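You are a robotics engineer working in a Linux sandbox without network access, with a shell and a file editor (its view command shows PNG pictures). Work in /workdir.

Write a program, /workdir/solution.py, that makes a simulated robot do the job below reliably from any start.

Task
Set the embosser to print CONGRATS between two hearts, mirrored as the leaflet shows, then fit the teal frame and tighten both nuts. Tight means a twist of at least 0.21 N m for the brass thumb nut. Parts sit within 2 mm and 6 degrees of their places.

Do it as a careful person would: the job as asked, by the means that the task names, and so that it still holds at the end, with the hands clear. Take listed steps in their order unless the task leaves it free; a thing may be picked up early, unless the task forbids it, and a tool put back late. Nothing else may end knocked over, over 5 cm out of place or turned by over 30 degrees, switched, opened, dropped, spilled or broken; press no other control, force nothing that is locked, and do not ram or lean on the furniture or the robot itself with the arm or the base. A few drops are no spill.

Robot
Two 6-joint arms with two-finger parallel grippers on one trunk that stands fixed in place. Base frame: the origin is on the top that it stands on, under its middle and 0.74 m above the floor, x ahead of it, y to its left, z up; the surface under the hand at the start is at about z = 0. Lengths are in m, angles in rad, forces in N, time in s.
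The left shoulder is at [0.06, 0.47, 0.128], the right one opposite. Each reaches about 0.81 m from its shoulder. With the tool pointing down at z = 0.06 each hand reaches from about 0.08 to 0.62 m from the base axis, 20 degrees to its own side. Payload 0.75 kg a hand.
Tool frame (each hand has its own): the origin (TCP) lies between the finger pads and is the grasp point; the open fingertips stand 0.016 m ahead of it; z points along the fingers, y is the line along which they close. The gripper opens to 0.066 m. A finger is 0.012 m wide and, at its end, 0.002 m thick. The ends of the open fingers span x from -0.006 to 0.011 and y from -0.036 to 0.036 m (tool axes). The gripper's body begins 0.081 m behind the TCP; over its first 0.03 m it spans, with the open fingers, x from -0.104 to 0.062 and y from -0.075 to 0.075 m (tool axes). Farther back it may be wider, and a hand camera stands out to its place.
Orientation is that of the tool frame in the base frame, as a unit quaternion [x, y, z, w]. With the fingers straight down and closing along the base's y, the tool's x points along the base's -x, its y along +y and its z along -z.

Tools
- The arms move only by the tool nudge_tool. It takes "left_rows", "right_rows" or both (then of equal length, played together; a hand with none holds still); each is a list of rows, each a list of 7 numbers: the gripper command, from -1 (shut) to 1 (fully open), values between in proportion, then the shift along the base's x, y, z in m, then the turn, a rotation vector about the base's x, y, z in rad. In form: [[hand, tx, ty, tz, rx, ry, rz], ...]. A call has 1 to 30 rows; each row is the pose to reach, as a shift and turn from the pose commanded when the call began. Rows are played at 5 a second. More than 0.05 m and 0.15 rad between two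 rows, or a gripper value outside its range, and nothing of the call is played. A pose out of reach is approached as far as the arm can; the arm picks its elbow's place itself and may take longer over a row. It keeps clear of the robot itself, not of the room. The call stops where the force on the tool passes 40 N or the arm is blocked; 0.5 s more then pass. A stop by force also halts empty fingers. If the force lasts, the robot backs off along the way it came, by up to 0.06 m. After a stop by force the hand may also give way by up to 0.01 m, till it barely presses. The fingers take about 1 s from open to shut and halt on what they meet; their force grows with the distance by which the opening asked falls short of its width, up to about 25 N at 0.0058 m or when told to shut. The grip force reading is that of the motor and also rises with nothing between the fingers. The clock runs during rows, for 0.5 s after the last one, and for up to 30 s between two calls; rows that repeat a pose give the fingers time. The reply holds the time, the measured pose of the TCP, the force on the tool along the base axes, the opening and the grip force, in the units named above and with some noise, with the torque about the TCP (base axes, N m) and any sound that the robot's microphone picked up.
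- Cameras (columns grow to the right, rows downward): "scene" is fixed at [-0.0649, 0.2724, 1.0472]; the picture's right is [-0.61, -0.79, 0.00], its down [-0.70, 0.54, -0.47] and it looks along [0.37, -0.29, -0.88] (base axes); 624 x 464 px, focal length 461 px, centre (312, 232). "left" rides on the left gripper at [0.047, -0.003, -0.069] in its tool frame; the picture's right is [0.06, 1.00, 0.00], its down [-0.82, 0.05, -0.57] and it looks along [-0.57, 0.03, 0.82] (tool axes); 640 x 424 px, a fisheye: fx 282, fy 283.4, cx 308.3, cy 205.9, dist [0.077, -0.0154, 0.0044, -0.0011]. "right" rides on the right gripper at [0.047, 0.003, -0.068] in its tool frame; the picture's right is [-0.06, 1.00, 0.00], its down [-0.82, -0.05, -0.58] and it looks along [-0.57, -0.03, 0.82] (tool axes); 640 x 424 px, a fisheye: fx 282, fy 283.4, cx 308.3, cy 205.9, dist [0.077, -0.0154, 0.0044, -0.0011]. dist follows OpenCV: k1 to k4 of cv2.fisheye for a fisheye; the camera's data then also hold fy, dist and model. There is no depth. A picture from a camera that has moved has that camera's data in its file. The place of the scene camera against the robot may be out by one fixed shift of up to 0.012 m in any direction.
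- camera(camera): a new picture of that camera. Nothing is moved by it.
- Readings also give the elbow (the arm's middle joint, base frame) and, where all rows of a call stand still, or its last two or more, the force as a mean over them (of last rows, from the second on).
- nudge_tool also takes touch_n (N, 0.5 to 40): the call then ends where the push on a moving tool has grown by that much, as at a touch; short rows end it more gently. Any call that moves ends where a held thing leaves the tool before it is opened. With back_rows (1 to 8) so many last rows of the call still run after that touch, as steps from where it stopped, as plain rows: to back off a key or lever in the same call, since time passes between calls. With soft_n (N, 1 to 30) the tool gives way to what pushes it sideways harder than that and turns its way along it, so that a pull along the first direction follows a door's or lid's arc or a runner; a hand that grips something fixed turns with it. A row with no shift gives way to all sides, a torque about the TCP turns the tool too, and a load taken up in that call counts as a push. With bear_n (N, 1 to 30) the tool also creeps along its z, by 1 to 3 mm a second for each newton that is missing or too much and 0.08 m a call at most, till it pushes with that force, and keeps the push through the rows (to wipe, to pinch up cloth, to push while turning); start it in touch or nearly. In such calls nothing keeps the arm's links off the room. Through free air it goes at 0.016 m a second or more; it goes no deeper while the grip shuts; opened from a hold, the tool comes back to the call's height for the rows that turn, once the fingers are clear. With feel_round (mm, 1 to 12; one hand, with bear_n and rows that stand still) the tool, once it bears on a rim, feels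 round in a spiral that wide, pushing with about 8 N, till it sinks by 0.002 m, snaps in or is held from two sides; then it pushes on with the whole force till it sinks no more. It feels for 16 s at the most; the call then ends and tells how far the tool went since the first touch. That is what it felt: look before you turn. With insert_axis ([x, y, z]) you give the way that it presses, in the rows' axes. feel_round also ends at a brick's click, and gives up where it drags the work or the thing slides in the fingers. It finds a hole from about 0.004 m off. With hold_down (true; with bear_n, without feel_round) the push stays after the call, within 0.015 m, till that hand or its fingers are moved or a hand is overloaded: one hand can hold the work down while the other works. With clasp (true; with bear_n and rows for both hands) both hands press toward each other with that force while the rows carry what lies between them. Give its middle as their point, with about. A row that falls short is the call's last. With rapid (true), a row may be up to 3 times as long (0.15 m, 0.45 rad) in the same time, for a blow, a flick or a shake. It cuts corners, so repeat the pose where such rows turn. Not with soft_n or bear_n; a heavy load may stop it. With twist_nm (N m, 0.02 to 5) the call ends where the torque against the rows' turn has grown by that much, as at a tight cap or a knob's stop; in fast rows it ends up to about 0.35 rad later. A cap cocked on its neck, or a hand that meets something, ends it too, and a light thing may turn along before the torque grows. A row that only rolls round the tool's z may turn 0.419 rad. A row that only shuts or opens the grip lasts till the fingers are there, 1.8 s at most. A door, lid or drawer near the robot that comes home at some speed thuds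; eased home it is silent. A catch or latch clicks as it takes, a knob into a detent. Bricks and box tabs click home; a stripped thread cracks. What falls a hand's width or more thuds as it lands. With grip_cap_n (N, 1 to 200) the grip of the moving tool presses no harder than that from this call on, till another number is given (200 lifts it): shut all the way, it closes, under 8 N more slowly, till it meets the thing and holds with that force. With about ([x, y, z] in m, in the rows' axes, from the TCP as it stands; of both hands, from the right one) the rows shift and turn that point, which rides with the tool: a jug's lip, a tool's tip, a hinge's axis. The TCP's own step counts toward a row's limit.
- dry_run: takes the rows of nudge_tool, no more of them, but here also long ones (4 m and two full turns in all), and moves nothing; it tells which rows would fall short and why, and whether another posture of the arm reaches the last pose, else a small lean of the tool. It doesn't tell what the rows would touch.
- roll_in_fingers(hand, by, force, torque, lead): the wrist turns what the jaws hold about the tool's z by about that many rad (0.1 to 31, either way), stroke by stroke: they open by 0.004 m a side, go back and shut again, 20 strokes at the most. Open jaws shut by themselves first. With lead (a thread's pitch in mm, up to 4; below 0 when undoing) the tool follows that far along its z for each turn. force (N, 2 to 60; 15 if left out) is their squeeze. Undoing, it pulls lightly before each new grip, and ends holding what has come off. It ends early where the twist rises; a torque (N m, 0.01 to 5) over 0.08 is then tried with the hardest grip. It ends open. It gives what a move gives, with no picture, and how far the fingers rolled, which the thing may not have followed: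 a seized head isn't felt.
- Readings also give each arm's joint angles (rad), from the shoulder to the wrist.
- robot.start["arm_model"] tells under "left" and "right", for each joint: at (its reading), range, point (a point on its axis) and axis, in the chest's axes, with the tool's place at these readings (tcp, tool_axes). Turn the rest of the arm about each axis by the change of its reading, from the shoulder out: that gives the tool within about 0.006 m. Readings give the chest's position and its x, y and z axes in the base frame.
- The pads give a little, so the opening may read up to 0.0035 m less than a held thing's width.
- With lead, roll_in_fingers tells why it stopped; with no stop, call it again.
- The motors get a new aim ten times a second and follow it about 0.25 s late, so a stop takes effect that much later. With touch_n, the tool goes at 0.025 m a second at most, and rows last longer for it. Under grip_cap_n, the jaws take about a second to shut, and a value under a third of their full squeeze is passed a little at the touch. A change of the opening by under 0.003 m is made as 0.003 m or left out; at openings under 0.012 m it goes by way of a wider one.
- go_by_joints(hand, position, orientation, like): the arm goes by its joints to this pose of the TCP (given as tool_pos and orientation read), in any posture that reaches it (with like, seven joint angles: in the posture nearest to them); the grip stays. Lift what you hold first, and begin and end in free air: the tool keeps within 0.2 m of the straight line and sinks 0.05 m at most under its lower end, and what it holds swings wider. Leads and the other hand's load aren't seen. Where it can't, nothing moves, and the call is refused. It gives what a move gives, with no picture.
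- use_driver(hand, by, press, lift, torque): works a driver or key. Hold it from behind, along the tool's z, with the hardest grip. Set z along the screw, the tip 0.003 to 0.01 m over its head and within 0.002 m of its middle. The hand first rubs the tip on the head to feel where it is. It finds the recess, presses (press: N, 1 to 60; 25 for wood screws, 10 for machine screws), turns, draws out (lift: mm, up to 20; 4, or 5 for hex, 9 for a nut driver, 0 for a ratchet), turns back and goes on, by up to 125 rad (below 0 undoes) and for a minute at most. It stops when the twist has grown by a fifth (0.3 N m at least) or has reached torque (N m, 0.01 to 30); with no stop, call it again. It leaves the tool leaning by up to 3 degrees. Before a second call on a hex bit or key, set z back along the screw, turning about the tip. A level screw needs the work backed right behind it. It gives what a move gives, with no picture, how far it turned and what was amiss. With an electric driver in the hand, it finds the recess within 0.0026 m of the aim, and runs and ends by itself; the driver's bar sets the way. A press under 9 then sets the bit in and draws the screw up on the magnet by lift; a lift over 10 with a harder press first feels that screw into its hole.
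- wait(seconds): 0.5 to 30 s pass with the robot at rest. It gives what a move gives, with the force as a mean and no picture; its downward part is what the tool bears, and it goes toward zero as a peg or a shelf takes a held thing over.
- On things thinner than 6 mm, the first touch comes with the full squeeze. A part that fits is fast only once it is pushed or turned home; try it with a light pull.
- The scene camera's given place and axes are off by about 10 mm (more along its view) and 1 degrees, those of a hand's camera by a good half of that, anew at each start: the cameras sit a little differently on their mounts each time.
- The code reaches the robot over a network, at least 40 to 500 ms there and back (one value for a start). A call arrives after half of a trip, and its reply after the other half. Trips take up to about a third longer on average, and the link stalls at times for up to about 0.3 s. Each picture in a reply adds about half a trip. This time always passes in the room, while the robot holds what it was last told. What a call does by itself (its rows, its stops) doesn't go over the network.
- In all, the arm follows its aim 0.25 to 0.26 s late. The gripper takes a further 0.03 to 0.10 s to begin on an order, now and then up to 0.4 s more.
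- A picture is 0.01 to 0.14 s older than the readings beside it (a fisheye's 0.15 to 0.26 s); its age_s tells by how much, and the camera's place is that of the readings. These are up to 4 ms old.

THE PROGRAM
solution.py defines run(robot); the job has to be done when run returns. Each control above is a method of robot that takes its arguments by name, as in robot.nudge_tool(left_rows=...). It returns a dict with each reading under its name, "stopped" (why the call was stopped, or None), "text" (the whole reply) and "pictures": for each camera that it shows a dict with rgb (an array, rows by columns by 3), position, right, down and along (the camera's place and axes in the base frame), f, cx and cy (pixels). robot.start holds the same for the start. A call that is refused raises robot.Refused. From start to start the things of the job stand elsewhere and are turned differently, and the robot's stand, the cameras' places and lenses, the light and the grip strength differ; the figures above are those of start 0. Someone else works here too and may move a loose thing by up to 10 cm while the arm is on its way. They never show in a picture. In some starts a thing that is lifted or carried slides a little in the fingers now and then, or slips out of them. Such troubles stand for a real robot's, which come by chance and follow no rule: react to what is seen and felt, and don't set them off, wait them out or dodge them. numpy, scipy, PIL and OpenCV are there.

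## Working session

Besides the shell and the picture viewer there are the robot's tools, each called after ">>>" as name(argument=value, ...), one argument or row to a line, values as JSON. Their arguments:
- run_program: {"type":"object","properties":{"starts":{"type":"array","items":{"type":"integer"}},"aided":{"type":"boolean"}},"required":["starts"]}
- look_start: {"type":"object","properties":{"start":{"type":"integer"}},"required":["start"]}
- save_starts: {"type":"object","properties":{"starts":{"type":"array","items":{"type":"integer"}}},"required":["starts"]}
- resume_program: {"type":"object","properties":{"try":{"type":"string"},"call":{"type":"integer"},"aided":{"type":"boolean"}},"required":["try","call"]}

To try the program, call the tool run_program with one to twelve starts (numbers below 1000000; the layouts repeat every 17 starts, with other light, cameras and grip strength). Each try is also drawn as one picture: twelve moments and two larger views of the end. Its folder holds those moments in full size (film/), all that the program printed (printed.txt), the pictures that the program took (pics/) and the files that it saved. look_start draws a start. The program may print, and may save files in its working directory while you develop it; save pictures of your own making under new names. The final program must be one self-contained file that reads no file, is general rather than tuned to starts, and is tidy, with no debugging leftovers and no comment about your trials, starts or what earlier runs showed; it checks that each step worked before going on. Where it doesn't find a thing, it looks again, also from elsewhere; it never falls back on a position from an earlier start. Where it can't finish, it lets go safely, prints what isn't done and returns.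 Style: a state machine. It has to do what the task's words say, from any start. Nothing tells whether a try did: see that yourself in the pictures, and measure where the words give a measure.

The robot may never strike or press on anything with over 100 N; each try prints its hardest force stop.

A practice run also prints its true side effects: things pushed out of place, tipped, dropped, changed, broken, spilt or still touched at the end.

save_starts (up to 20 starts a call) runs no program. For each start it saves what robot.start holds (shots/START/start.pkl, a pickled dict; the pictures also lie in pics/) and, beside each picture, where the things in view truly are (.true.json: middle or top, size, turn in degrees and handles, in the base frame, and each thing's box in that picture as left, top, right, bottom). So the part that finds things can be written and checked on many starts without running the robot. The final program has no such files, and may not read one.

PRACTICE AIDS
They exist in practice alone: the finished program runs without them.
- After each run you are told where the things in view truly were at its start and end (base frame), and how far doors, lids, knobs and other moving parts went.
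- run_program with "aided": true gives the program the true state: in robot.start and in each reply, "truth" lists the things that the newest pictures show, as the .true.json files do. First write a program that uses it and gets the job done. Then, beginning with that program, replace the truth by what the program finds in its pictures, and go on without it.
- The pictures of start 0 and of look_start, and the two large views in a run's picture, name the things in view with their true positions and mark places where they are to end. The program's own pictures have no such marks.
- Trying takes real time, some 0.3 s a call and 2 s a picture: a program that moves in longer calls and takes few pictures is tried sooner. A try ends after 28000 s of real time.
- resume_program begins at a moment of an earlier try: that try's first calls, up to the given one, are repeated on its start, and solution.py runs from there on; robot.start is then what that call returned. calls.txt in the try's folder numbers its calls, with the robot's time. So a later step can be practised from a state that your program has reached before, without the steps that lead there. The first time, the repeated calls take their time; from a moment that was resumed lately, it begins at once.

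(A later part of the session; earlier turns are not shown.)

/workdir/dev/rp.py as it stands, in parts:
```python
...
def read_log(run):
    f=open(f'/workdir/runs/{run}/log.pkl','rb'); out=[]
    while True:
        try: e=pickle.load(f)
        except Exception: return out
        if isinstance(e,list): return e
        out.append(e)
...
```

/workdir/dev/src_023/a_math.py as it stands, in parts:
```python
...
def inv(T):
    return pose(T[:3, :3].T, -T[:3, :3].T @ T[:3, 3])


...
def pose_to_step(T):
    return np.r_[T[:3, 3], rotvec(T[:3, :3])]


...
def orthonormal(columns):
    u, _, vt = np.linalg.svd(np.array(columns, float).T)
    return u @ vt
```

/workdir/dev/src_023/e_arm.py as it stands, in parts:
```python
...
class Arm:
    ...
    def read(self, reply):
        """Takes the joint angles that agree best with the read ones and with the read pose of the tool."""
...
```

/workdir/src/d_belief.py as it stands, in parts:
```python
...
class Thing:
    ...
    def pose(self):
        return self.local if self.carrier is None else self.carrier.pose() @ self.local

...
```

```bash
cd /workdir; cat > dev/t49.py <<'EOF'
exec(open('/workdir/dev/rp.py').read().split("if __name__")[0])
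def campose(p): return pose(orthonormal([p["right"],p["down"],p["along"]]),p["position"])
def toolpose(r,s): return pose(Rotation.from_quat(r[s+"_orientation"]).as_matrix(), r[s+"_tool_pos"])
for run in sys.argv[1:]:
    L=read_log(run); st=L[0][2]
    M={s:inv(toolpose(st,s))@campose(st['pictures'][s]) for s in ('left','right')}
    last=st; out=[]
    for n,(nm,k,r) in enumerate(L):
        if nm=='camera':
            s=k['camera']; p=r['pictures'][s]
            d=pose_to_step(inv(toolpose(last,s))@campose(p)@inv(M[s]))*1e3
            if np.abs(d[:3]).max()>.4 or np.abs(d[3:]).max()>3: print(run,n,s,d,p.get('age_s'))
            out.append(d)
        elif n: last=r
    print(run,'rms',np.sqrt(np.mean(np.square(out),0)), [k for k in p if k!='rgb'], list(r))
EOF
python3 dev/t49.py 023_start8 023_start7 023_start1
```

```text
023_start8 19 right [-0.1  0.1  0.8  1.9  1.3 -0.1] 0.222
023_start8 26 left [-0.7 -0.2 -0.2 -0.4 -0.4 -0.4] 0.197
023_start8 28 left [-0.5 -0.1 -0.2  1.   0.  -0.6] 0.178
023_start8 32 left [-0.7  0.1 -0.   1.9  0.2 -0.9] 0.185
023_start8 35 right [-0.1 -0.3  0.3  3.5 -1.4  1. ] 0.25
023_start8 38 right [ 0.3  1.   0.1  0.7  1.8 -0.1] 0.252
023_start8 44 left [-0.9  0.4 -0.   1.4 -2.8  0.2] 0.199
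023_start8 47 right [ 0.9 -0.5  0.3  1.3 -0.5  0. ] 0.248
023_start8 49 right [ 1.1 -0.6  0.5  1.7 -2.8  0.5] 0.228
023_start8 51 right [ 0.2 -0.3  0.6  1.5  0.3 -0.5] 0.235
023_start8 55 left [-0.9 -0.6 -0.6  1.6  0.8  0.1] 0.192
023_start8 59 right [ 0.1  1.4 -0.3  1.9  0.9 -1.6] 0.246
023_start8 62 left [-1.1  0.5 -0.   2.5 -1.3 -1.5] 0.205
023_start8 65 right [0.1 1.1 0.3 2.1 1.8 0.3] 0.235
023_start8 68 left [-0.6  0.4 -0.1  2.   1.  -1. ] 0.197
023_start8 71 right [0.2 1.1 0.  0.7 1.4 1.5] 0.239
023_start8 73 right [ 1.4 -0.5  0.3  2.4 -0.6  0.5] 0.241
023_start8 75 right [ 0.7 -0.4  0.1  0.5 -2.3 -1.7] 0.227
023_start8 79 right [ 0.8 -0.5  0.3  2.7 -1.6 -1.2] 0.25
023_start8 85 right [ 0.3  1.3  0.3  2.8  0.7 -1.5] 0.22
023_start8 87 right [0.7 1.2 0.5 2.4 1.  0.1] 0.225
023_start8 98 right [ 0.4  1.3  0.4  2.4 -0.1  0.3] 0.237
023_start8 102 right [ 1.4 -0.5  0.2  3.3 -2.1 -1.2] 0.226
023_start8 108 right [0.4 1.1 0.2 2.8 1.3 0.3] 0.252
023_start8 110 right [0.3 1.4 0.1 3.6 1.5 0.9] 0.245
023_start8 112 right [ 0.6  1.5  0.1  4.5  3.  -0.1] 0.226
023_start8 117 right [0.6 1.4 0.2 2.9 0.9 0.9] 0.221
023_start8 126 right [ 0.3  1.4  0.3  4.  -0.1 -0.8] 0.239
023_start8 128 right [ 0.6  1.2  0.3  3.3  1.5 -0.9] 0.221
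023_start8 135 right [ 0.3  1.2  0.3  2.9  1.5 -1. ] 0.232
023_start8 144 right [ 0.6  1.4  0.2  2.7  2.3 -1.5] 0.235
023_start8 146 right [ 0.3  1.1  0.5  2.9  1.9 -0.5] 0.231
023_start8 155 right [0.4 1.5 0.3 3.2 1.  0.8] 0.247
023_start8 164 right [ 0.3  1.4  0.5  3.5  0.6 -0. ] 0.232
023_start8 166 right [ 0.5  1.1  0.4  2.6  0.8 -2.6] 0.247
023_start8 173 right [ 0.4  1.4  0.1  4.1  0.6 -0.8] 0.238
023_start8 177 right [ 2.   0.7  0.1  4.2 -0.  -0.8] 0.246
023_start8 183 right [ 0.4  1.4  0.2  3.5  0.6 -1. ] 0.228
023_start8 185 right [ 0.5  1.5  0.   2.6  2.  -1.1] 0.226
023_start8 193 right [ 0.6  1.4  0.2  3.6  1.1 -1.6] 0.232
023_start8 197 right [ 1.8 -0.1  0.2  0.7 -1.3 -1.4] 0.23
023_start8 203 right [ 0.7  1.6 -0.1  3.3 -0.2  1.1] 0.233
023_start8 205 right [ 0.4  1.5  0.2  4.3 -0.8 -0.5] 0.235
023_start8 211 right [0.3 1.3 0.4 3.9 1.5 0.4] 0.224
023_start8 215 right [ 1.8  0.4 -0.   4.5 -1.6 -1.1] 0.233
023_start8 222 right [ 0.6  1.3 -0.1  3.4  1.2 -2.2] 0.251
023_start8 224 right [ 0.2  1.4  0.1  3.9  1.4 -0.3] 0.25
023_start8 230 right [ 0.6  1.4  0.2  2.4  1.4 -0.7] 0.245
023_start8 242 right [ 0.3  1.5  0.2  2.2  2.2 -0.9] 0.242
023_start8 244 right [ 0.1  1.4  0.3  4.2  1.  -2.3] 0.25
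023_start8 250 right [ 0.5  1.2  0.2  3.8  2.  -0.6] 0.239
023_start8 253 right [-0.1  0.5  0.1  1.2  1.8 -0.8] 0.222
023_start8 260 right [0.4 1.3 0.2 4.4 2.1 0. ] 0.23
023_start8 262 right [ 0.3  1.1  0.2  3.2  2.8 -1.7] 0.229
023_start8 273 right [ 0.2  1.1  0.3  2.6  1.2 -0.3] 0.231
023_start8 280 right [0.3 1.7 0.  3.5 1.  1. ] 0.242
023_start8 286 right [0.5 1.3 0.2 3.6 1.3 0.5] 0.247
023_start8 288 right [0.2 1.3 0.3 3.3 2.8 0.1] 0.229
023_start8 291 right [ 0.2  1.3  0.1  4.   0.8 -2. ] 0.227
023_start8 296 right [ 0.6  1.5 -0.   2.7  0.9 -0.4] 0.241
023_start8 299 right [ 0.7  1.3  0.2  3.9  2.1 -0.2] 0.221
023_start8 305 right [ 1.1 -0.2 -0.3  1.9 -2.   0.6] 0.246
023_start8 307 right [ 1.3 -0.4 -0.1  3.2 -1.5  0.6] 0.23
023_start8 310 right [ 1.6 -0.8  0.1  3.8 -0.9 -0.2] 0.231
023_start8 312 right [ 1.4 -0.4  0.2  0.  -2.7 -0.2] 0.24
023_start8 316 right [ 1.5 -0.4 -0.   2.6 -3.4  1. ] 0.222
023_start8 319 right [ 1.3 -0.4  0.1  0.2 -1.6  0.3] 0.245
023_start8 324 right [ 1.7 -0.4  0.1  3.6 -1.9  0.5] 0.232
023_start8 329 right [ 1.5 -0.1 -0.1  2.6 -0.5 -0.7] 0.231
023_start8 334 right [ 1.5 -0.5  0.1  3.5 -1.5  0.4] 0.242
023_start8 339 right [ 1.4 -0.7  0.3  2.2 -1.7 -0.3] 0.223
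023_start8 345 right [ 1.1 -0.4  0.3  1.6 -3.  -0.7] 0.246
023_start8 349 right [ 1.5 -0.4  0.1  3.  -2.9 -0.5] 0.228
023_start8 353 right [ 1.3 -0.5 -0.   1.9 -1.6  0.3] 0.249
023_start8 357 right [ 1.3 -0.1 -0.2  2.1 -3.5 -1. ] 0.232
023_start8 363 right [ 0.9 -0.4  0.1  0.9 -2.2 -2.6] 0.241
023_start8 369 right [ 1.2 -0.7  0.2  1.5 -1.7 -0.4] 0.236
023_start8 374 right [ 1.1 -0.5  0.   1.7 -2.5 -0.9] 0.234
023_start8 379 right [ 1.4 -0.4 -0.2  2.3 -0.3 -0.4] 0.243
023_start8 385 right [ 1.4 -0.3 -0.   2.1 -2.   0.2] 0.251
023_start8 389 right [ 1.2 -0.3 -0.1  2.4 -4.  -0.6] 0.229
023_start8 394 right [ 1.4 -0.6  0.1  3.4 -1.4 -1.4] 0.248
023_start8 399 right [ 1.4 -0.2 -0.1  2.2 -3.8  0.1] 0.233
023_start8 403 right [ 1.3 -0.3  0.1  1.8 -0.9 -1.1] 0.248
023_start8 408 right [ 1.4 -0.2  0.   0.5 -3.9  1. ] 0.239
023_start8 412 right [ 1.4 -0.4  0.2  3.  -2.2 -0.2] 0.233
023_start8 416 right [ 1.6 -0.5 -0.1  2.5 -3.6  0.4] 0.226
023_start8 421 right [ 1.3 -0.8  0.1  2.5 -2.5  0.5] 0.251
023_start8 427 right [ 1.3 -0.3 -0.1  2.2 -1.6  0.4] 0.232
023_start8 432 left [-0.8 -0.8  0.2  1.9 -0.4  0.4] 0.198
023_start8 438 left [-0.9 -0.7 -0.2  2.6 -1.  -0.3] 0.184
023_start8 440 left [-0.7 -0.3 -0.3  1.8  0.8  1. ] 0.181
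023_start8 447 left [-1.1 -0.5 -0.2  3.4 -0.8  1.4] 0.194
023_start8 449 left [-0.7 -0.7  0.   2.6 -1.2  1.2] 0.194
023_start8 452 left [-0.7 -0.7 -0.2  3.4 -0.5 -0.8] 0.184
023_start8 454 left [-0.9 -0.3 -0.1  2.4  0.9  0.7] 0.188
023_start8 456 left [-0.8 -0.3 -0.1  5.   0.5  0.7] 0.202
023_start8 459 left [-0.9 -0.6 -0.1  3.2  0.2 -0.3] 0.202
023_start8 464 left [-0.6 -0.6  0.   2.7  1.7  0.7] 0.2
023_start8 466 left [-0.8 -0.5 -0.2  2.9  0.3  0.7] 0.207
023_start8 470 left [-1.  -0.8  0.1  3.6 -0.8 -0.2] 0.203
023_start8 473 left [-0.6 -0.2 -0.2  2.9  1.5  0.1] 0.206
023_start8 479 left [-0.5 -0.6 -0.   0.5  1.7  0.6] 0.201
023_start8 483 left [-0.6 -0.2 -0.2  1.5 -0.6  0.3] 0.179
023_start8 487 left [-0.9 -0.5 -0.1  1.5 -0.1  0.7] 0.188
023_start8 491 left [-0.6 -0.5 -0.1  3.  -0.2  0.4] 0.201
023_start8 495 left [-0.8 -0.8 -0.2  1.4 -0.6  1. ] 0.202
023_start8 499 left [-0.7 -0.6 -0.3  2.   0.9  0.3] 0.193
023_start8 503 left [-0.6 -0.5 -0.3  3.6  1.9 -0.1] 0.196
023_start8 509 left [-0.8 -0.4 -0.4  2.7 -0.4 -0.1] 0.19
023_start8 514 left [-0.7 -0.6  0.2  3.   0.3 -1.7] 0.207
023_start8 518 left [-0.6 -0.2 -0.2  3.   1.6  0.5] 0.197
023_start8 524 left [-0.8 -0.5 -0.   3.   0.2 -0.6] 0.179
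023_start8 530 left [-0.8 -0.5 -0.1  3.1  1.4 -1.9] 0.206
023_start8 535 left [-0.6 -0.5 -0.   2.  -1.6 -1.8] 0.182
023_start8 540 left [-0.7 -0.8 -0.5  1.7  2.7 -0.9] 0.178
023_start8 547 left [-0.5 -0.5  0.   2.2  0.3  1.3] 0.19
023_start8 555 left [-0.8 -0.5  0.   1.6  0.7 -0.2] 0.176
023_start8 561 left [-0.9 -0.6  0.1  3.7  1.   0.4] 0.186
023_start8 566 left [-0.8 -0.4 -0.2  3.3 -0.3  0.9] 0.206
023_start8 570 left [-0.5 -0.1 -0.1  0.9  1.1 -0.5] 0.177
023_start8 574 left [-0.6 -0.6 -0.3  2.8  0.1  0.5] 0.185
023_start8 579 left [-0.9 -0.6 -0.5  3.6  0.1  1.2] 0.193
023_start8 583 left [-0.7 -0.2 -0.1  2.6  0.3 -0.4] 0.19
023_start8 rms [0.8 0.8 0.2 2.6 1.6 0.9] ['position', 'right', 'down', 'along', 'f', 'cx', 'cy', 'fy', 'dist', 'model', 'age_s'] ['stopped', 'text', 'clock', 'left_tool_pos', 'left_orientation', 'left_wrist_force', 'left_torque', 'left_opening', 'left_gripper_force', 'left_joint angles', 'left_elbow', 'right_tool_pos', 'right_orientation', 'right_wrist_force', 'right_torque', 'right_opening', 'right_gripper_force', 'right_joint angles', 'right_elbow', "right joints allow a turn about the tool's z of", 'chest position', 'chest axes', 'truth', 'pictures']
023_start7 3 right [-0.5 -0.   0.2 -1.4  1.5 -1. ] 0.179
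023_start7 9 right [-0.3  0.  -0.  -0.9  1.  -3.2] 0.189
023_start7 34 left [ 0.5 -0.1  0.   0.   0.8 -0.5] 0.174
023_start7 43 right [-1.8  0.7 -0.  -0.4  0.4 -1.3] 0.162
023_start7 49 right [-1.7 -0.2  0.3  0.3  1.8 -1.5] 0.175
023_start7 51 right [-1.8  0.   0.  -0.9  1.7 -0.9] 0.168
023_start7 60 right [-1.5  0.2  0.2 -1.7  2.4 -2.5] 0.183
023_start7 63 right [-0.6 -0.3  0.1 -1.   1.4 -0.1] 0.167
023_start7 67 right [-0.6 -0.3  0.1 -0.9  0.5 -0.3] 0.172
023_start7 71 right [-1.1  1.6 -0.1 -0.4  0.  -1.2] 0.162
023_start7 75 right [-1.2  1.7 -0.1 -0.3  0.9 -1.5] 0.171
023_start7 78 right [-0.1  1.2  0.  -1.2 -0.8 -0.1] 0.158
023_start7 82 right [-0.1  0.9 -0.  -1.6 -1.5 -1.6] 0.165
023_start7 86 right [-1.7  0.6 -0.1  0.2  1.8 -1.2] 0.185
023_start7 90 right [-2.   0.5  0.2 -0.4  2.2 -1.5] 0.183
023_start7 93 right [-0.8 -0.4  0.2 -0.7  1.7 -0.8] 0.16
023_start7 98 right [-0.8 -0.3  0.3  0.1 -0.  -2.2] 0.18
023_start7 105 right [-0.7  0.1 -0.1 -1.3  1.1 -1.2] 0.182
023_start7 110 right [-1.3  0.  -0.1 -0.6  2.7 -1.7] 0.19
023_start7 112 right [-1.4 -0.1  0.3  0.   0.3 -1.8] 0.184
023_start7 118 right [-1.6 -0.1 -0.   0.2  0.9 -1.8] 0.159
023_start7 121 right [ 0.   1.3  0.   1.  -1.  -5. ] 0.159
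023_start7 127 right [-1.4  0.  -0.1 -0.8  0.7  0.2] 0.172
023_start7 129 right [-1.3 -0.3  0.  -0.3  2.2 -1.7] 0.167
023_start7 136 right [-1.5 -0.1 -0.1 -0.9  1.  -1.6] 0.177
023_start7 139 right [-0.7 -0.4 -0.   0.1  0.4 -1.5] 0.182
023_start7 147 right [-1.4 -0.1  0.4 -1.4  1.5 -2.2] 0.184
023_start7 149 right [-1.8  0.2  0.3  0.4  1.7  0.4] 0.161
023_start7 159 right [-1.7  0.1 -0.2 -1.6  1.2 -2.3] 0.172
023_start7 168 right [-1.6 -0.3  0.1 -0.2  1.  -0.9] 0.165
023_start7 170 right [-1.5 -0.3  0.2 -1.4  1.2 -1.9] 0.182
023_start7 175 right [-1.7 -0.1  0.1 -1.2  2.5 -0.9] 0.159
023_start7 179 right [-1.2  1.6  0.  -0.3 -0.  -0.2] 0.173
023_start7 185 right [-1.3  0.  -0.  -1.5  2.4 -1.3] 0.187
023_start7 187 right [-1.7 -0.2  0.1  0.2  1.5 -0.9] 0.19
023_start7 192 right [-1.3  0.2  0.  -0.   2.5 -1.2] 0.176
023_start7 195 right [-1.9  0.6 -0.1  1.6  0.1 -1.2] 0.189
023_start7 200 right [-1.6 -0.2 -0.1 -0.4  1.3 -1.3] 0.189
023_start7 202 right [-1.5 -0.1  0.1  0.3  1.  -1.5] 0.173
023_start7 207 right [-1.5  0.3 -0.3  0.5  1.9 -1.8] 0.168
023_start7 211 right [-0.5 -0.1  0.3 -1.   1.7 -1.3] 0.179
023_start7 217 right [-1.6  0.   0.  -0.4  2.8 -0.8] 0.18
023_start7 219 right [-1.4 -0.1 -0.  -1.6  2.3 -2.1] 0.173
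023_start7 229 right [-1.6 -0.  -0.  -1.5  1.6 -3.5] 0.189
023_start7 234 left [ 0.8 -0.5  0.6  2.3  2.5 -1.9] 0.173
023_start7 239 left [ 0.8 -0.6  0.5  0.6  2.9 -0.1] 0.167
023_start7 248 right [-0.2  0.9 -0.3 -0.8 -0.  -1.7] 0.179
023_start7 257 right [-1.6 -0.1 -0.  -1.2  2.5 -2.4] 0.186
023_start7 259 right [-1.4 -0.2  0.2  0.3  2.  -0.1] 0.164
023_start7 269 right [-1.6 -0.2  0.1 -1.7  0.6 -2.5] 0.161
023_start7 277 right [-1.6 -0.3 -0.  -1.2  2.6 -0.8] 0.162
023_start7 279 right [-1.7  0.  -0.1 -0.5  1.1 -1. ] 0.179
023_start7 286 right [-1.4 -0.2 -0.2 -0.2  1.9 -0.8] 0.188
023_start7 293 right [-1.6  0.2  0.3 -1.7  2.5 -1.4] 0.177
023_start7 299 right [-1.5 -0.1  0.1  0.   0.2 -1.8] 0.159
023_start7 301 right [-1.4 -0.   0.2 -0.5  2.1 -2.7] 0.167
023_start7 306 right [-1.2 -0.1 -0.1 -0.5  1.4 -2. ] 0.178
023_start7 308 right [-1.6  0.   0.2 -0.8  1.2 -1.9] 0.186
023_start7 313 right [-1.4 -0.  -0.1  0.2  2.3 -0.9] 0.186
023_start7 316 right [-1.8  0.5  0.2  0.1  3.  -2.1] 0.167
023_start7 322 right [-0.3  1.4 -0.3  0.7 -1.  -0.2] 0.167
023_start7 324 right [-0.5  1.6 -0.2 -0.3 -1.8 -1.7] 0.181
023_start7 327 right [-0.4  1.5 -0.2 -0.7 -0.5 -1.5] 0.186
023_start7 331 right [-0.4  1.6  0.1  1.1 -2.1 -0.5] 0.188
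023_start7 334 right [-0.5  1.6 -0.   0.7 -1.2 -2.1] 0.171
023_start7 339 right [-0.3  1.3 -0.2  0.1  0.  -1.2] 0.162
023_start7 344 right [-0.2  1.5 -0.2 -1.7 -0.7 -0.9] 0.174
023_start7 349 right [-0.4  1.2  0.1 -0.2 -0.6 -2. ] 0.159
023_start7 354 right [-0.5  1.7  0.1  0.  -1.6 -1.5] 0.176
023_start7 359 right [-0.2  1.6 -0.2  0.2 -1.9 -1.8] 0.19
023_start7 363 right [-0.4  1.7 -0.3  1.4 -0.3 -0. ] 0.184
023_start7 368 right [-0.4  1.4  0.  -0.7 -1.3 -1.2] 0.179
023_start7 373 right [-0.2  1.6 -0.1  0.9 -1.4 -2.1] 0.181
023_start7 378 right [-0.2  1.3 -0.1  0.1 -0.6 -1.9] 0.16
023_start7 383 right [-0.4  1.5 -0.2  0.  -0.1 -3.1] 0.165
023_start7 388 right [-0.1  1.4 -0.2  0.3 -0.5 -2.6] 0.188
023_start7 393 right [-0.4  1.6 -0.1 -0.7 -0.3 -1.1] 0.164
023_start7 397 right [-0.3  1.3 -0.4 -0.2 -0.1 -1.9] 0.161
023_start7 401 right [-0.4  1.4 -0.1 -0.9 -0.1 -3.2] 0.182
023_start7 406 right [-0.3  1.3  0.  -0.2 -0.4 -0.8] 0.179
023_start7 411 right [-0.3  1.4  0.1  0.5  1.1 -0.3] 0.186
023_start7 416 right [ 0.   0.8 -0.3 -0.6 -1.8 -2.5] 0.187
023_start7 419 right [-0.6  1.4  0.2  0.5 -0.3 -1.9] 0.163
023_start7 420 right [-0.6  1.5  0.4  0.1 -0.3 -2. ] 0.17
023_start7 423 right [-0.4  1.6 -0.4  0.7 -0.8 -0.5] 0.177
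023_start7 424 right [-0.5  1.5 -0.5  1.1 -0.9 -0.6] 0.179
023_start7 427 right [-0.3  1.6  0.3  0.4  0.1 -0.7] 0.182
023_start7 432 right [-0.4  1.3 -0.  -0.7 -2.4 -1.2] 0.175
023_start7 437 right [-0.5  1.1 -0.1 -0.1 -0.7 -2. ] 0.188
023_start7 442 right [-0.3  1.3  0.   0.2 -0.9 -0.9] 0.179
023_start7 448 right [-0.3  1.5 -0.2  1.5 -1.2 -1.6] 0.171
023_start7 453 right [-0.6  1.8  0.2 -1.3 -1.2 -2.1] 0.174
023_start7 458 right [-0.4  1.5 -0.1 -0.5  0.3 -0.1] 0.182
023_start7 464 right [-0.3  1.2 -0.1  0.5  1.6 -2.1] 0.186
023_start7 469 right [ 0.   1.6  0.1  1.2 -1.6 -0.7] 0.177
023_start7 474 right [-0.3  1.5 -0.3  0.3 -0.  -0.8] 0.165
023_start7 479 right [-0.4  1.5 -0.2 -0.7 -1.4 -2. ] 0.191
023_start7 484 right [-0.3  1.5 -0.2 -0.1 -1.3 -1.3] 0.174
023_start7 489 right [-0.4  1.3 -0.1 -0.8 -0.7 -1.8] 0.166
023_start7 494 right [-0.1  1.1 -0.1  0.3 -0.5 -2.1] 0.182
023_start7 499 left [0.4 0.1 0.1 0.2 2.  0.3] 0.16
023_start7 504 left [ 0.6 -0.3  0.2 -0.8  1.5 -0.2] 0.168
023_start7 513 right [ 0.   0.9 -0.2  0.3  0.6 -0.9] 0.179
023_start7 518 right [-1.5 -0.2 -0.  -1.3  3.  -2.1] 0.189
023_start7 520 right [-1.8 -0.1  0.  -1.   1.  -1.3] 0.189
023_start7 527 right [-1.6  0.  -0.1 -1.2  0.3 -1.7] 0.169
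023_start7 531 right [-1.3 -0.   0.3 -0.4  1.9 -2.7] 0.168
023_start7 535 right [-1.8  0.8  0.2 -0.4 -0.1 -0.9] 0.191
023_start7 540 right [-2.   0.5 -0.1 -1.1  3.2 -3.1] 0.179
023_start7 546 right [-2.1  0.6 -0.2  1.8  1.7 -1.4] 0.189
023_start7 551 right [-1.5  1.   0.   0.3  1.8 -2.1] 0.182
023_start7 556 right [-1.9  0.9 -0.2 -0.9  1.  -1.1] 0.182
023_start7 560 right [-1.8  0.6  0.2  0.7  1.5 -1.6] 0.183
023_start7 564 right [-1.8  0.9  0.1  1.9  0.9 -2.6] 0.161
023_start7 569 right [-1.8  0.8  0.  -0.7  2.3 -2.9] 0.171
023_start7 574 right [-1.7  0.6  0.3  1.3  2.7 -0.4] 0.178
023_start7 578 right [-2.1  0.8 -0.2  2.   1.2 -1.4] 0.165
023_start7 582 right [-2.   0.9 -0.1  0.   2.7 -0.7] 0.164
023_start7 586 right [-1.9  0.6  0.1  0.2  0.9 -0.8] 0.177
023_start7 591 right [-1.9  0.8  0.   0.1  1.4 -0.2] 0.184
023_start7 595 right [-1.6  1.1 -0.  -0.4  0.5 -2.4] 0.185
023_start7 599 right [-1.9  1.  -0.2 -0.5  0.4 -0.7] 0.187
023_start7 605 right [-2.   1.  -0.1 -0.3  1.4 -2.4] 0.189
023_start7 610 right [-1.8  0.7 -0.  -1.   1.2 -0.9] 0.162
023_start7 615 right [-2.1  0.9  0.3  0.7  1.8 -1.3] 0.166
023_start7 619 right [-1.6  1.   0.3  1.8  1.1 -2.5] 0.179
023_start7 624 right [-1.9  1.2  0.1  1.4  3.  -1.9] 0.187
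023_start7 629 right [-1.9  0.8  0.2  0.9  1.5 -2.5] 0.183
023_start7 633 right [-1.9  1.1  0.   2.   0.6 -1.7] 0.183
023_start7 638 right [-1.5  0.7 -0.   2.   3.2 -1. ] 0.183
023_start7 643 right [-1.9  1.   0.1  1.8  1.1 -1.1] 0.164
023_start7 647 right [-0.4 -0.1 -0.1  0.7  1.3 -0.6] 0.168
023_start7 649 right [-0.6  0.3 -0.4 -1.2  0.9 -0.9] 0.177
023_start7 rms [1.2 0.9 0.2 1.  1.5 1.6] ['position', 'right', 'down', 'along', 'f', 'cx', 'cy', 'fy', 'dist', 'model', 'age_s'] ['stopped', 'text', 'clock', 'left_tool_pos', 'left_orientation', 'left_wrist_force', 'left_torque', 'left_opening', 'left_gripper_force', 'left_joint angles', 'left_elbow', 'right_tool_pos', 'right_orientation', 'right_wrist_force', 'right_torque', 'right_opening', 'right_gripper_force', 'right_joint angles', 'right_elbow', "right joints allow a turn about the tool's z of", 'chest position', 'chest axes', 'truth', 'pictures']
023_start1 7 right [ 0.3 -0.1  0.5  0.2 -1.1 -0.2] 0.192
023_start1 28 left [ 0.3 -0.6 -0.   0.6 -1.  -1.9] 0.25
023_start1 37 right [ 1.3  0.8  0.3 -2.3  2.1 -1.4] 0.196
023_start1 45 right [ 1.1  0.9  0.3 -1.9  0.6 -0.9] 0.206
023_start1 49 right [-0.7  0.6  0.2 -2.6 -0.2  1.1] 0.193
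023_start1 55 right [ 1.3  0.6  0.4 -0.9  1.4 -0.5] 0.21
023_start1 57 right [ 1.4  0.5  0.3 -0.7  0.2 -0.6] 0.198
023_start1 65 right [ 1.   0.6  0.3 -0.8  0.2 -0.6] 0.193
023_start1 68 right [ 0.5 -0.   0.4 -0.6  0.2  0.7] 0.207
023_start1 73 right [-0.5  1.   0.4 -2.  -2.1 -0.3] 0.22
023_start1 75 right [-0.7  0.9  0.  -0.8 -1.8  0.5] 0.195
023_start1 84 right [-0.4  1.3 -0.2 -2.6 -1.6  0.7] 0.199
023_start1 87 right [-0.5  0.3 -0.  -1.4 -0.6 -0.2] 0.209
023_start1 92 right [-0.5  1.   0.3 -1.5 -2.5  0.9] 0.221
023_start1 94 right [-0.5  0.8  0.  -2.3 -0.6  1.1] 0.217
023_start1 102 right [-0.6  1.3  0.3 -3.  -1.8 -0.6] 0.2
023_start1 106 right [ 1.1  0.4  0.2 -3.2  1.9  0.2] 0.205
023_start1 112 right [-0.7  1.1  0.4  0.4 -1.1  0.9] 0.194
023_start1 114 right [-0.9  0.8  0.3 -0.5 -0.9 -0. ] 0.206
023_start1 124 right [-0.6  1.   0.4 -1.1 -2.1  0.1] 0.216
023_start1 134 right [-0.8  1.2 -0.1 -0.1 -1.1 -0.2] 0.207
023_start1 136 right [-0.8  1.   0.5 -2.5 -2.4 -1.6] 0.192
023_start1 145 right [-0.7  0.9 -0.  -1.7 -1.7  0.2] 0.197
023_start1 155 right [-0.8  1.   0.2 -1.1 -1.8 -0.6] 0.202
023_start1 157 right [-0.7  0.9  0.2 -2.5 -2.3  0. ] 0.214
023_start1 163 right [-0.7  1.  -0.1 -1.9 -0.9 -0.4] 0.2
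023_start1 167 right [-0.3  1.5  0.2 -0.8 -1.1  0.2] 0.211
023_start1 174 right [-0.6  0.9  0.5 -1.4 -1.   1. ] 0.199
023_start1 176 right [-0.8  1.4  0.1 -1.2 -2.6  0.8] 0.201
023_start1 184 right [-0.7  1.3  0.3 -1.9 -1.6 -0.6] 0.192
023_start1 188 right [ 1.1  0.6  0.1 -2.  -0.1  1.4] 0.22
023_start1 195 right [-0.6  1.2  0.1 -2.6 -1.4 -0.6] 0.212
023_start1 197 right [-0.8  1.1  0.1 -3.  -2.1 -0.2] 0.207
023_start1 206 right [-0.8  0.9  0.  -3.  -1.9  1.9] 0.201
023_start1 214 right [-0.7  1.1 -0.  -2.8 -1.9 -0.8] 0.2
023_start1 216 right [-0.7  1.3  0.2 -2.2 -2.3 -0.2] 0.202
023_start1 221 right [-0.7  1.2  0.2 -1.2 -1.4 -0.4] 0.196
023_start1 238 left [-0.  -0.5  0.2  2.1 -2.1 -1. ] 0.235
023_start1 243 left [ 0.2 -0.4 -0.3  1.3 -3.4 -1.8] 0.221
023_start1 245 left [ 0.1 -0.6 -0.1  0.1 -3.3 -1.7] 0.227
023_start1 255 left [-0.2 -0.7 -0.1 -0.9 -3.3  0.5] 0.247
023_start1 263 right [-0.7  0.9 -0.1 -2.2  0.5  2. ] 0.207
023_start1 268 right [-0.7  1.2  0.  -2.9 -1.   1.6] 0.201
023_start1 270 right [-0.9  1.2  0.  -3.1 -1.2 -0.4] 0.213
023_start1 275 right [-0.7  1.   0.1 -1.6 -1.3  0.8] 0.197
023_start1 280 right [-0.7  1.2  0.2 -2.1 -0.7 -1.3] 0.218
023_start1 283 right [-0.3  1.6 -0.1 -2.3  0.4  0.6] 0.211
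023_start1 289 right [ 1.   0.6  0.5 -1.1  1.8  1.3] 0.222
023_start1 291 right [ 1.1  0.4  0.5 -2.   0.   1.2] 0.211
023_start1 296 right [ 0.9  0.6  0.2 -0.9 -0.3 -1.1] 0.192
023_start1 300 right [ 1.3  0.6  0.3 -1.9  0.7  0.9] 0.221
023_start1 303 right [ 1.2  0.5  0.3 -1.7 -1.2 -0.5] 0.198
023_start1 308 right [ 1.4  0.6  0.1 -0.5 -0.3 -0.2] 0.205
023_start1 313 right [ 1.1  0.7  0.3 -2.5  1.1  0.3] 0.212
023_start1 318 right [ 1.3  0.4  0.5 -3.   0.9  1. ] 0.209
023_start1 322 right [ 1.1  0.7  0.4 -1.8  0.2 -0.5] 0.191
023_start1 327 right [ 1.4  0.6  0.3 -2.2  2.  -0.9] 0.22
023_start1 332 right [ 1.4  0.4  0.5 -3.5  2.4 -0.7] 0.213
023_start1 337 right [ 1.4  0.2  0.3 -0.9  0.7  0.5] 0.204
023_start1 342 right [ 1.1  0.5  0.3 -2.5  1.4  0.2] 0.21
023_start1 346 right [ 1.2  0.6  0.4 -1.2  1.6  0.2] 0.217
023_start1 350 right [ 1.4  0.3  0.3 -1.6  0.9 -0.5] 0.223
023_start1 354 right [ 1.3  0.9  0.4 -2.3  1.4  0.7] 0.206
023_start1 358 right [ 1.4  0.5  0.3 -2.   0.9  0.8] 0.212
023_start1 362 right [ 1.4  0.6  0.4 -0.5  1.7  0.1] 0.197
023_start1 368 right [ 0.9  0.6  0.3 -2.2  0.2 -0. ] 0.198
023_start1 374 right [ 0.9  0.5  0.4 -3.5  0.1  0.1] 0.207
023_start1 380 right [ 1.6  0.6  0.4 -1.8  1.8  1.2] 0.19
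023_start1 385 right [ 1.2  0.6  0.3 -1.   0.9  1.2] 0.217
023_start1 391 right [ 0.9  0.4  0.6 -0.9  0.1 -1.4] 0.218
023_start1 396 right [ 1.2  0.4  0.2 -0.7  1.1  0.2] 0.206
023_start1 401 right [ 1.1  0.2  0.5 -1.8 -0.3 -0. ] 0.197
023_start1 406 right [ 1.4  0.6  0.5 -1.4  0.6 -0.1] 0.202
023_start1 411 left [ 0.1 -1.2 -0.1  0.7 -2.8 -1.5] 0.233
023_start1 416 left [ 0.2 -0.7 -0.1  1.2 -1.9  0.3] 0.243
023_start1 418 left [ 0.1 -0.6  0.   0.7 -2.6 -0.3] 0.232
023_start1 421 left [-0.2 -0.9  0.4  0.8 -2.2 -0.1] 0.236
023_start1 425 left [-0.1 -0.7 -0.3 -0.3 -3.3 -1.7] 0.234
023_start1 428 left [-0.  -0.4  0.1  2.4 -0.8 -1.3] 0.244
023_start1 433 left [ 0.4 -0.8 -0.   1.8 -2.9 -1.1] 0.238
023_start1 438 left [ 0.1 -0.7 -0.2  0.6 -3.1 -1.2] 0.217
023_start1 443 left [ 0.1 -0.7  0.2  2.  -2.9 -1.5] 0.24
023_start1 454 left [ 0.2 -0.7  0.   2.1 -2.7 -0.7] 0.234
023_start1 458 left [ 0.1 -0.6 -0.1  0.4 -1.2 -2.7] 0.235
023_start1 467 left [ 0.5 -0.3 -0.3  0.9 -2.5 -3.2] 0.223
023_start1 471 left [ 0.2 -0.6 -0.1  0.6 -2.2 -0.4] 0.235
023_start1 476 left [-0.  -0.6  0.1  2.5 -4.5 -2.9] 0.233
023_start1 481 left [-0.  -0.8 -0.   1.9 -4.  -1.2] 0.218
023_start1 485 left [-0.2 -0.6 -0.  -0.  -2.  -1.1] 0.22
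023_start1 489 left [ 0.4 -0.8 -0.3  0.6 -3.4 -1.4] 0.234
023_start1 493 left [ 0.3 -0.2  0.   1.9 -3.  -0.2] 0.241
023_start1 498 left [-0.1 -0.7 -0.1  0.6 -1.9 -1.5] 0.239
023_start1 504 left [ 0.4 -0.6  0.2  1.3 -1.6 -1.9] 0.24
023_start1 508 left [-0.1 -0.9 -0.2  1.6 -1.3 -0.3] 0.221
023_start1 512 left [-0.1 -0.8 -0.2  1.5 -2.2 -1. ] 0.242
023_start1 516 left [ 0.3 -0.7 -0.2  1.8 -3.2 -0.9] 0.22
023_start1 520 left [ 0.1 -0.8 -0.2  1.2 -2.8 -1.2] 0.248
023_start1 526 left [ 0.2 -0.5  0.   0.7 -2.   0.2] 0.219
023_start1 536 right [ 0.1  0.1  0.5 -1.1 -0.3  0.5] 0.193
023_start1 rms [0.7 0.7 0.3 1.7 1.7 1.1] ['position', 'right', 'down', 'along', 'f', 'cx', 'cy', 'fy', 'dist', 'model', 'age_s'] ['stopped', 'text', 'clock', 'left_tool_pos', 'left_orientation', 'left_wrist_force', 'left_torque', 'left_opening', 'left_gripper_force', 'left_joint angles', 'left_elbow', 'right_tool_pos', 'right_orientation', 'right_wrist_force', 'right_torque', 'right_opening', 'right_gripper_force', 'right_joint angles', 'right_elbow', "right joints allow a turn about the tool's z of", 'chest position', 'chest axes', 'truth', 'pictures']
```

```bash
cd /workdir; python3 dev/rp.py 023_start8 2 "(100,0,540,330)" 2 357 363 374 416 2>&1 | tail -3
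```

```text
(no output)
```

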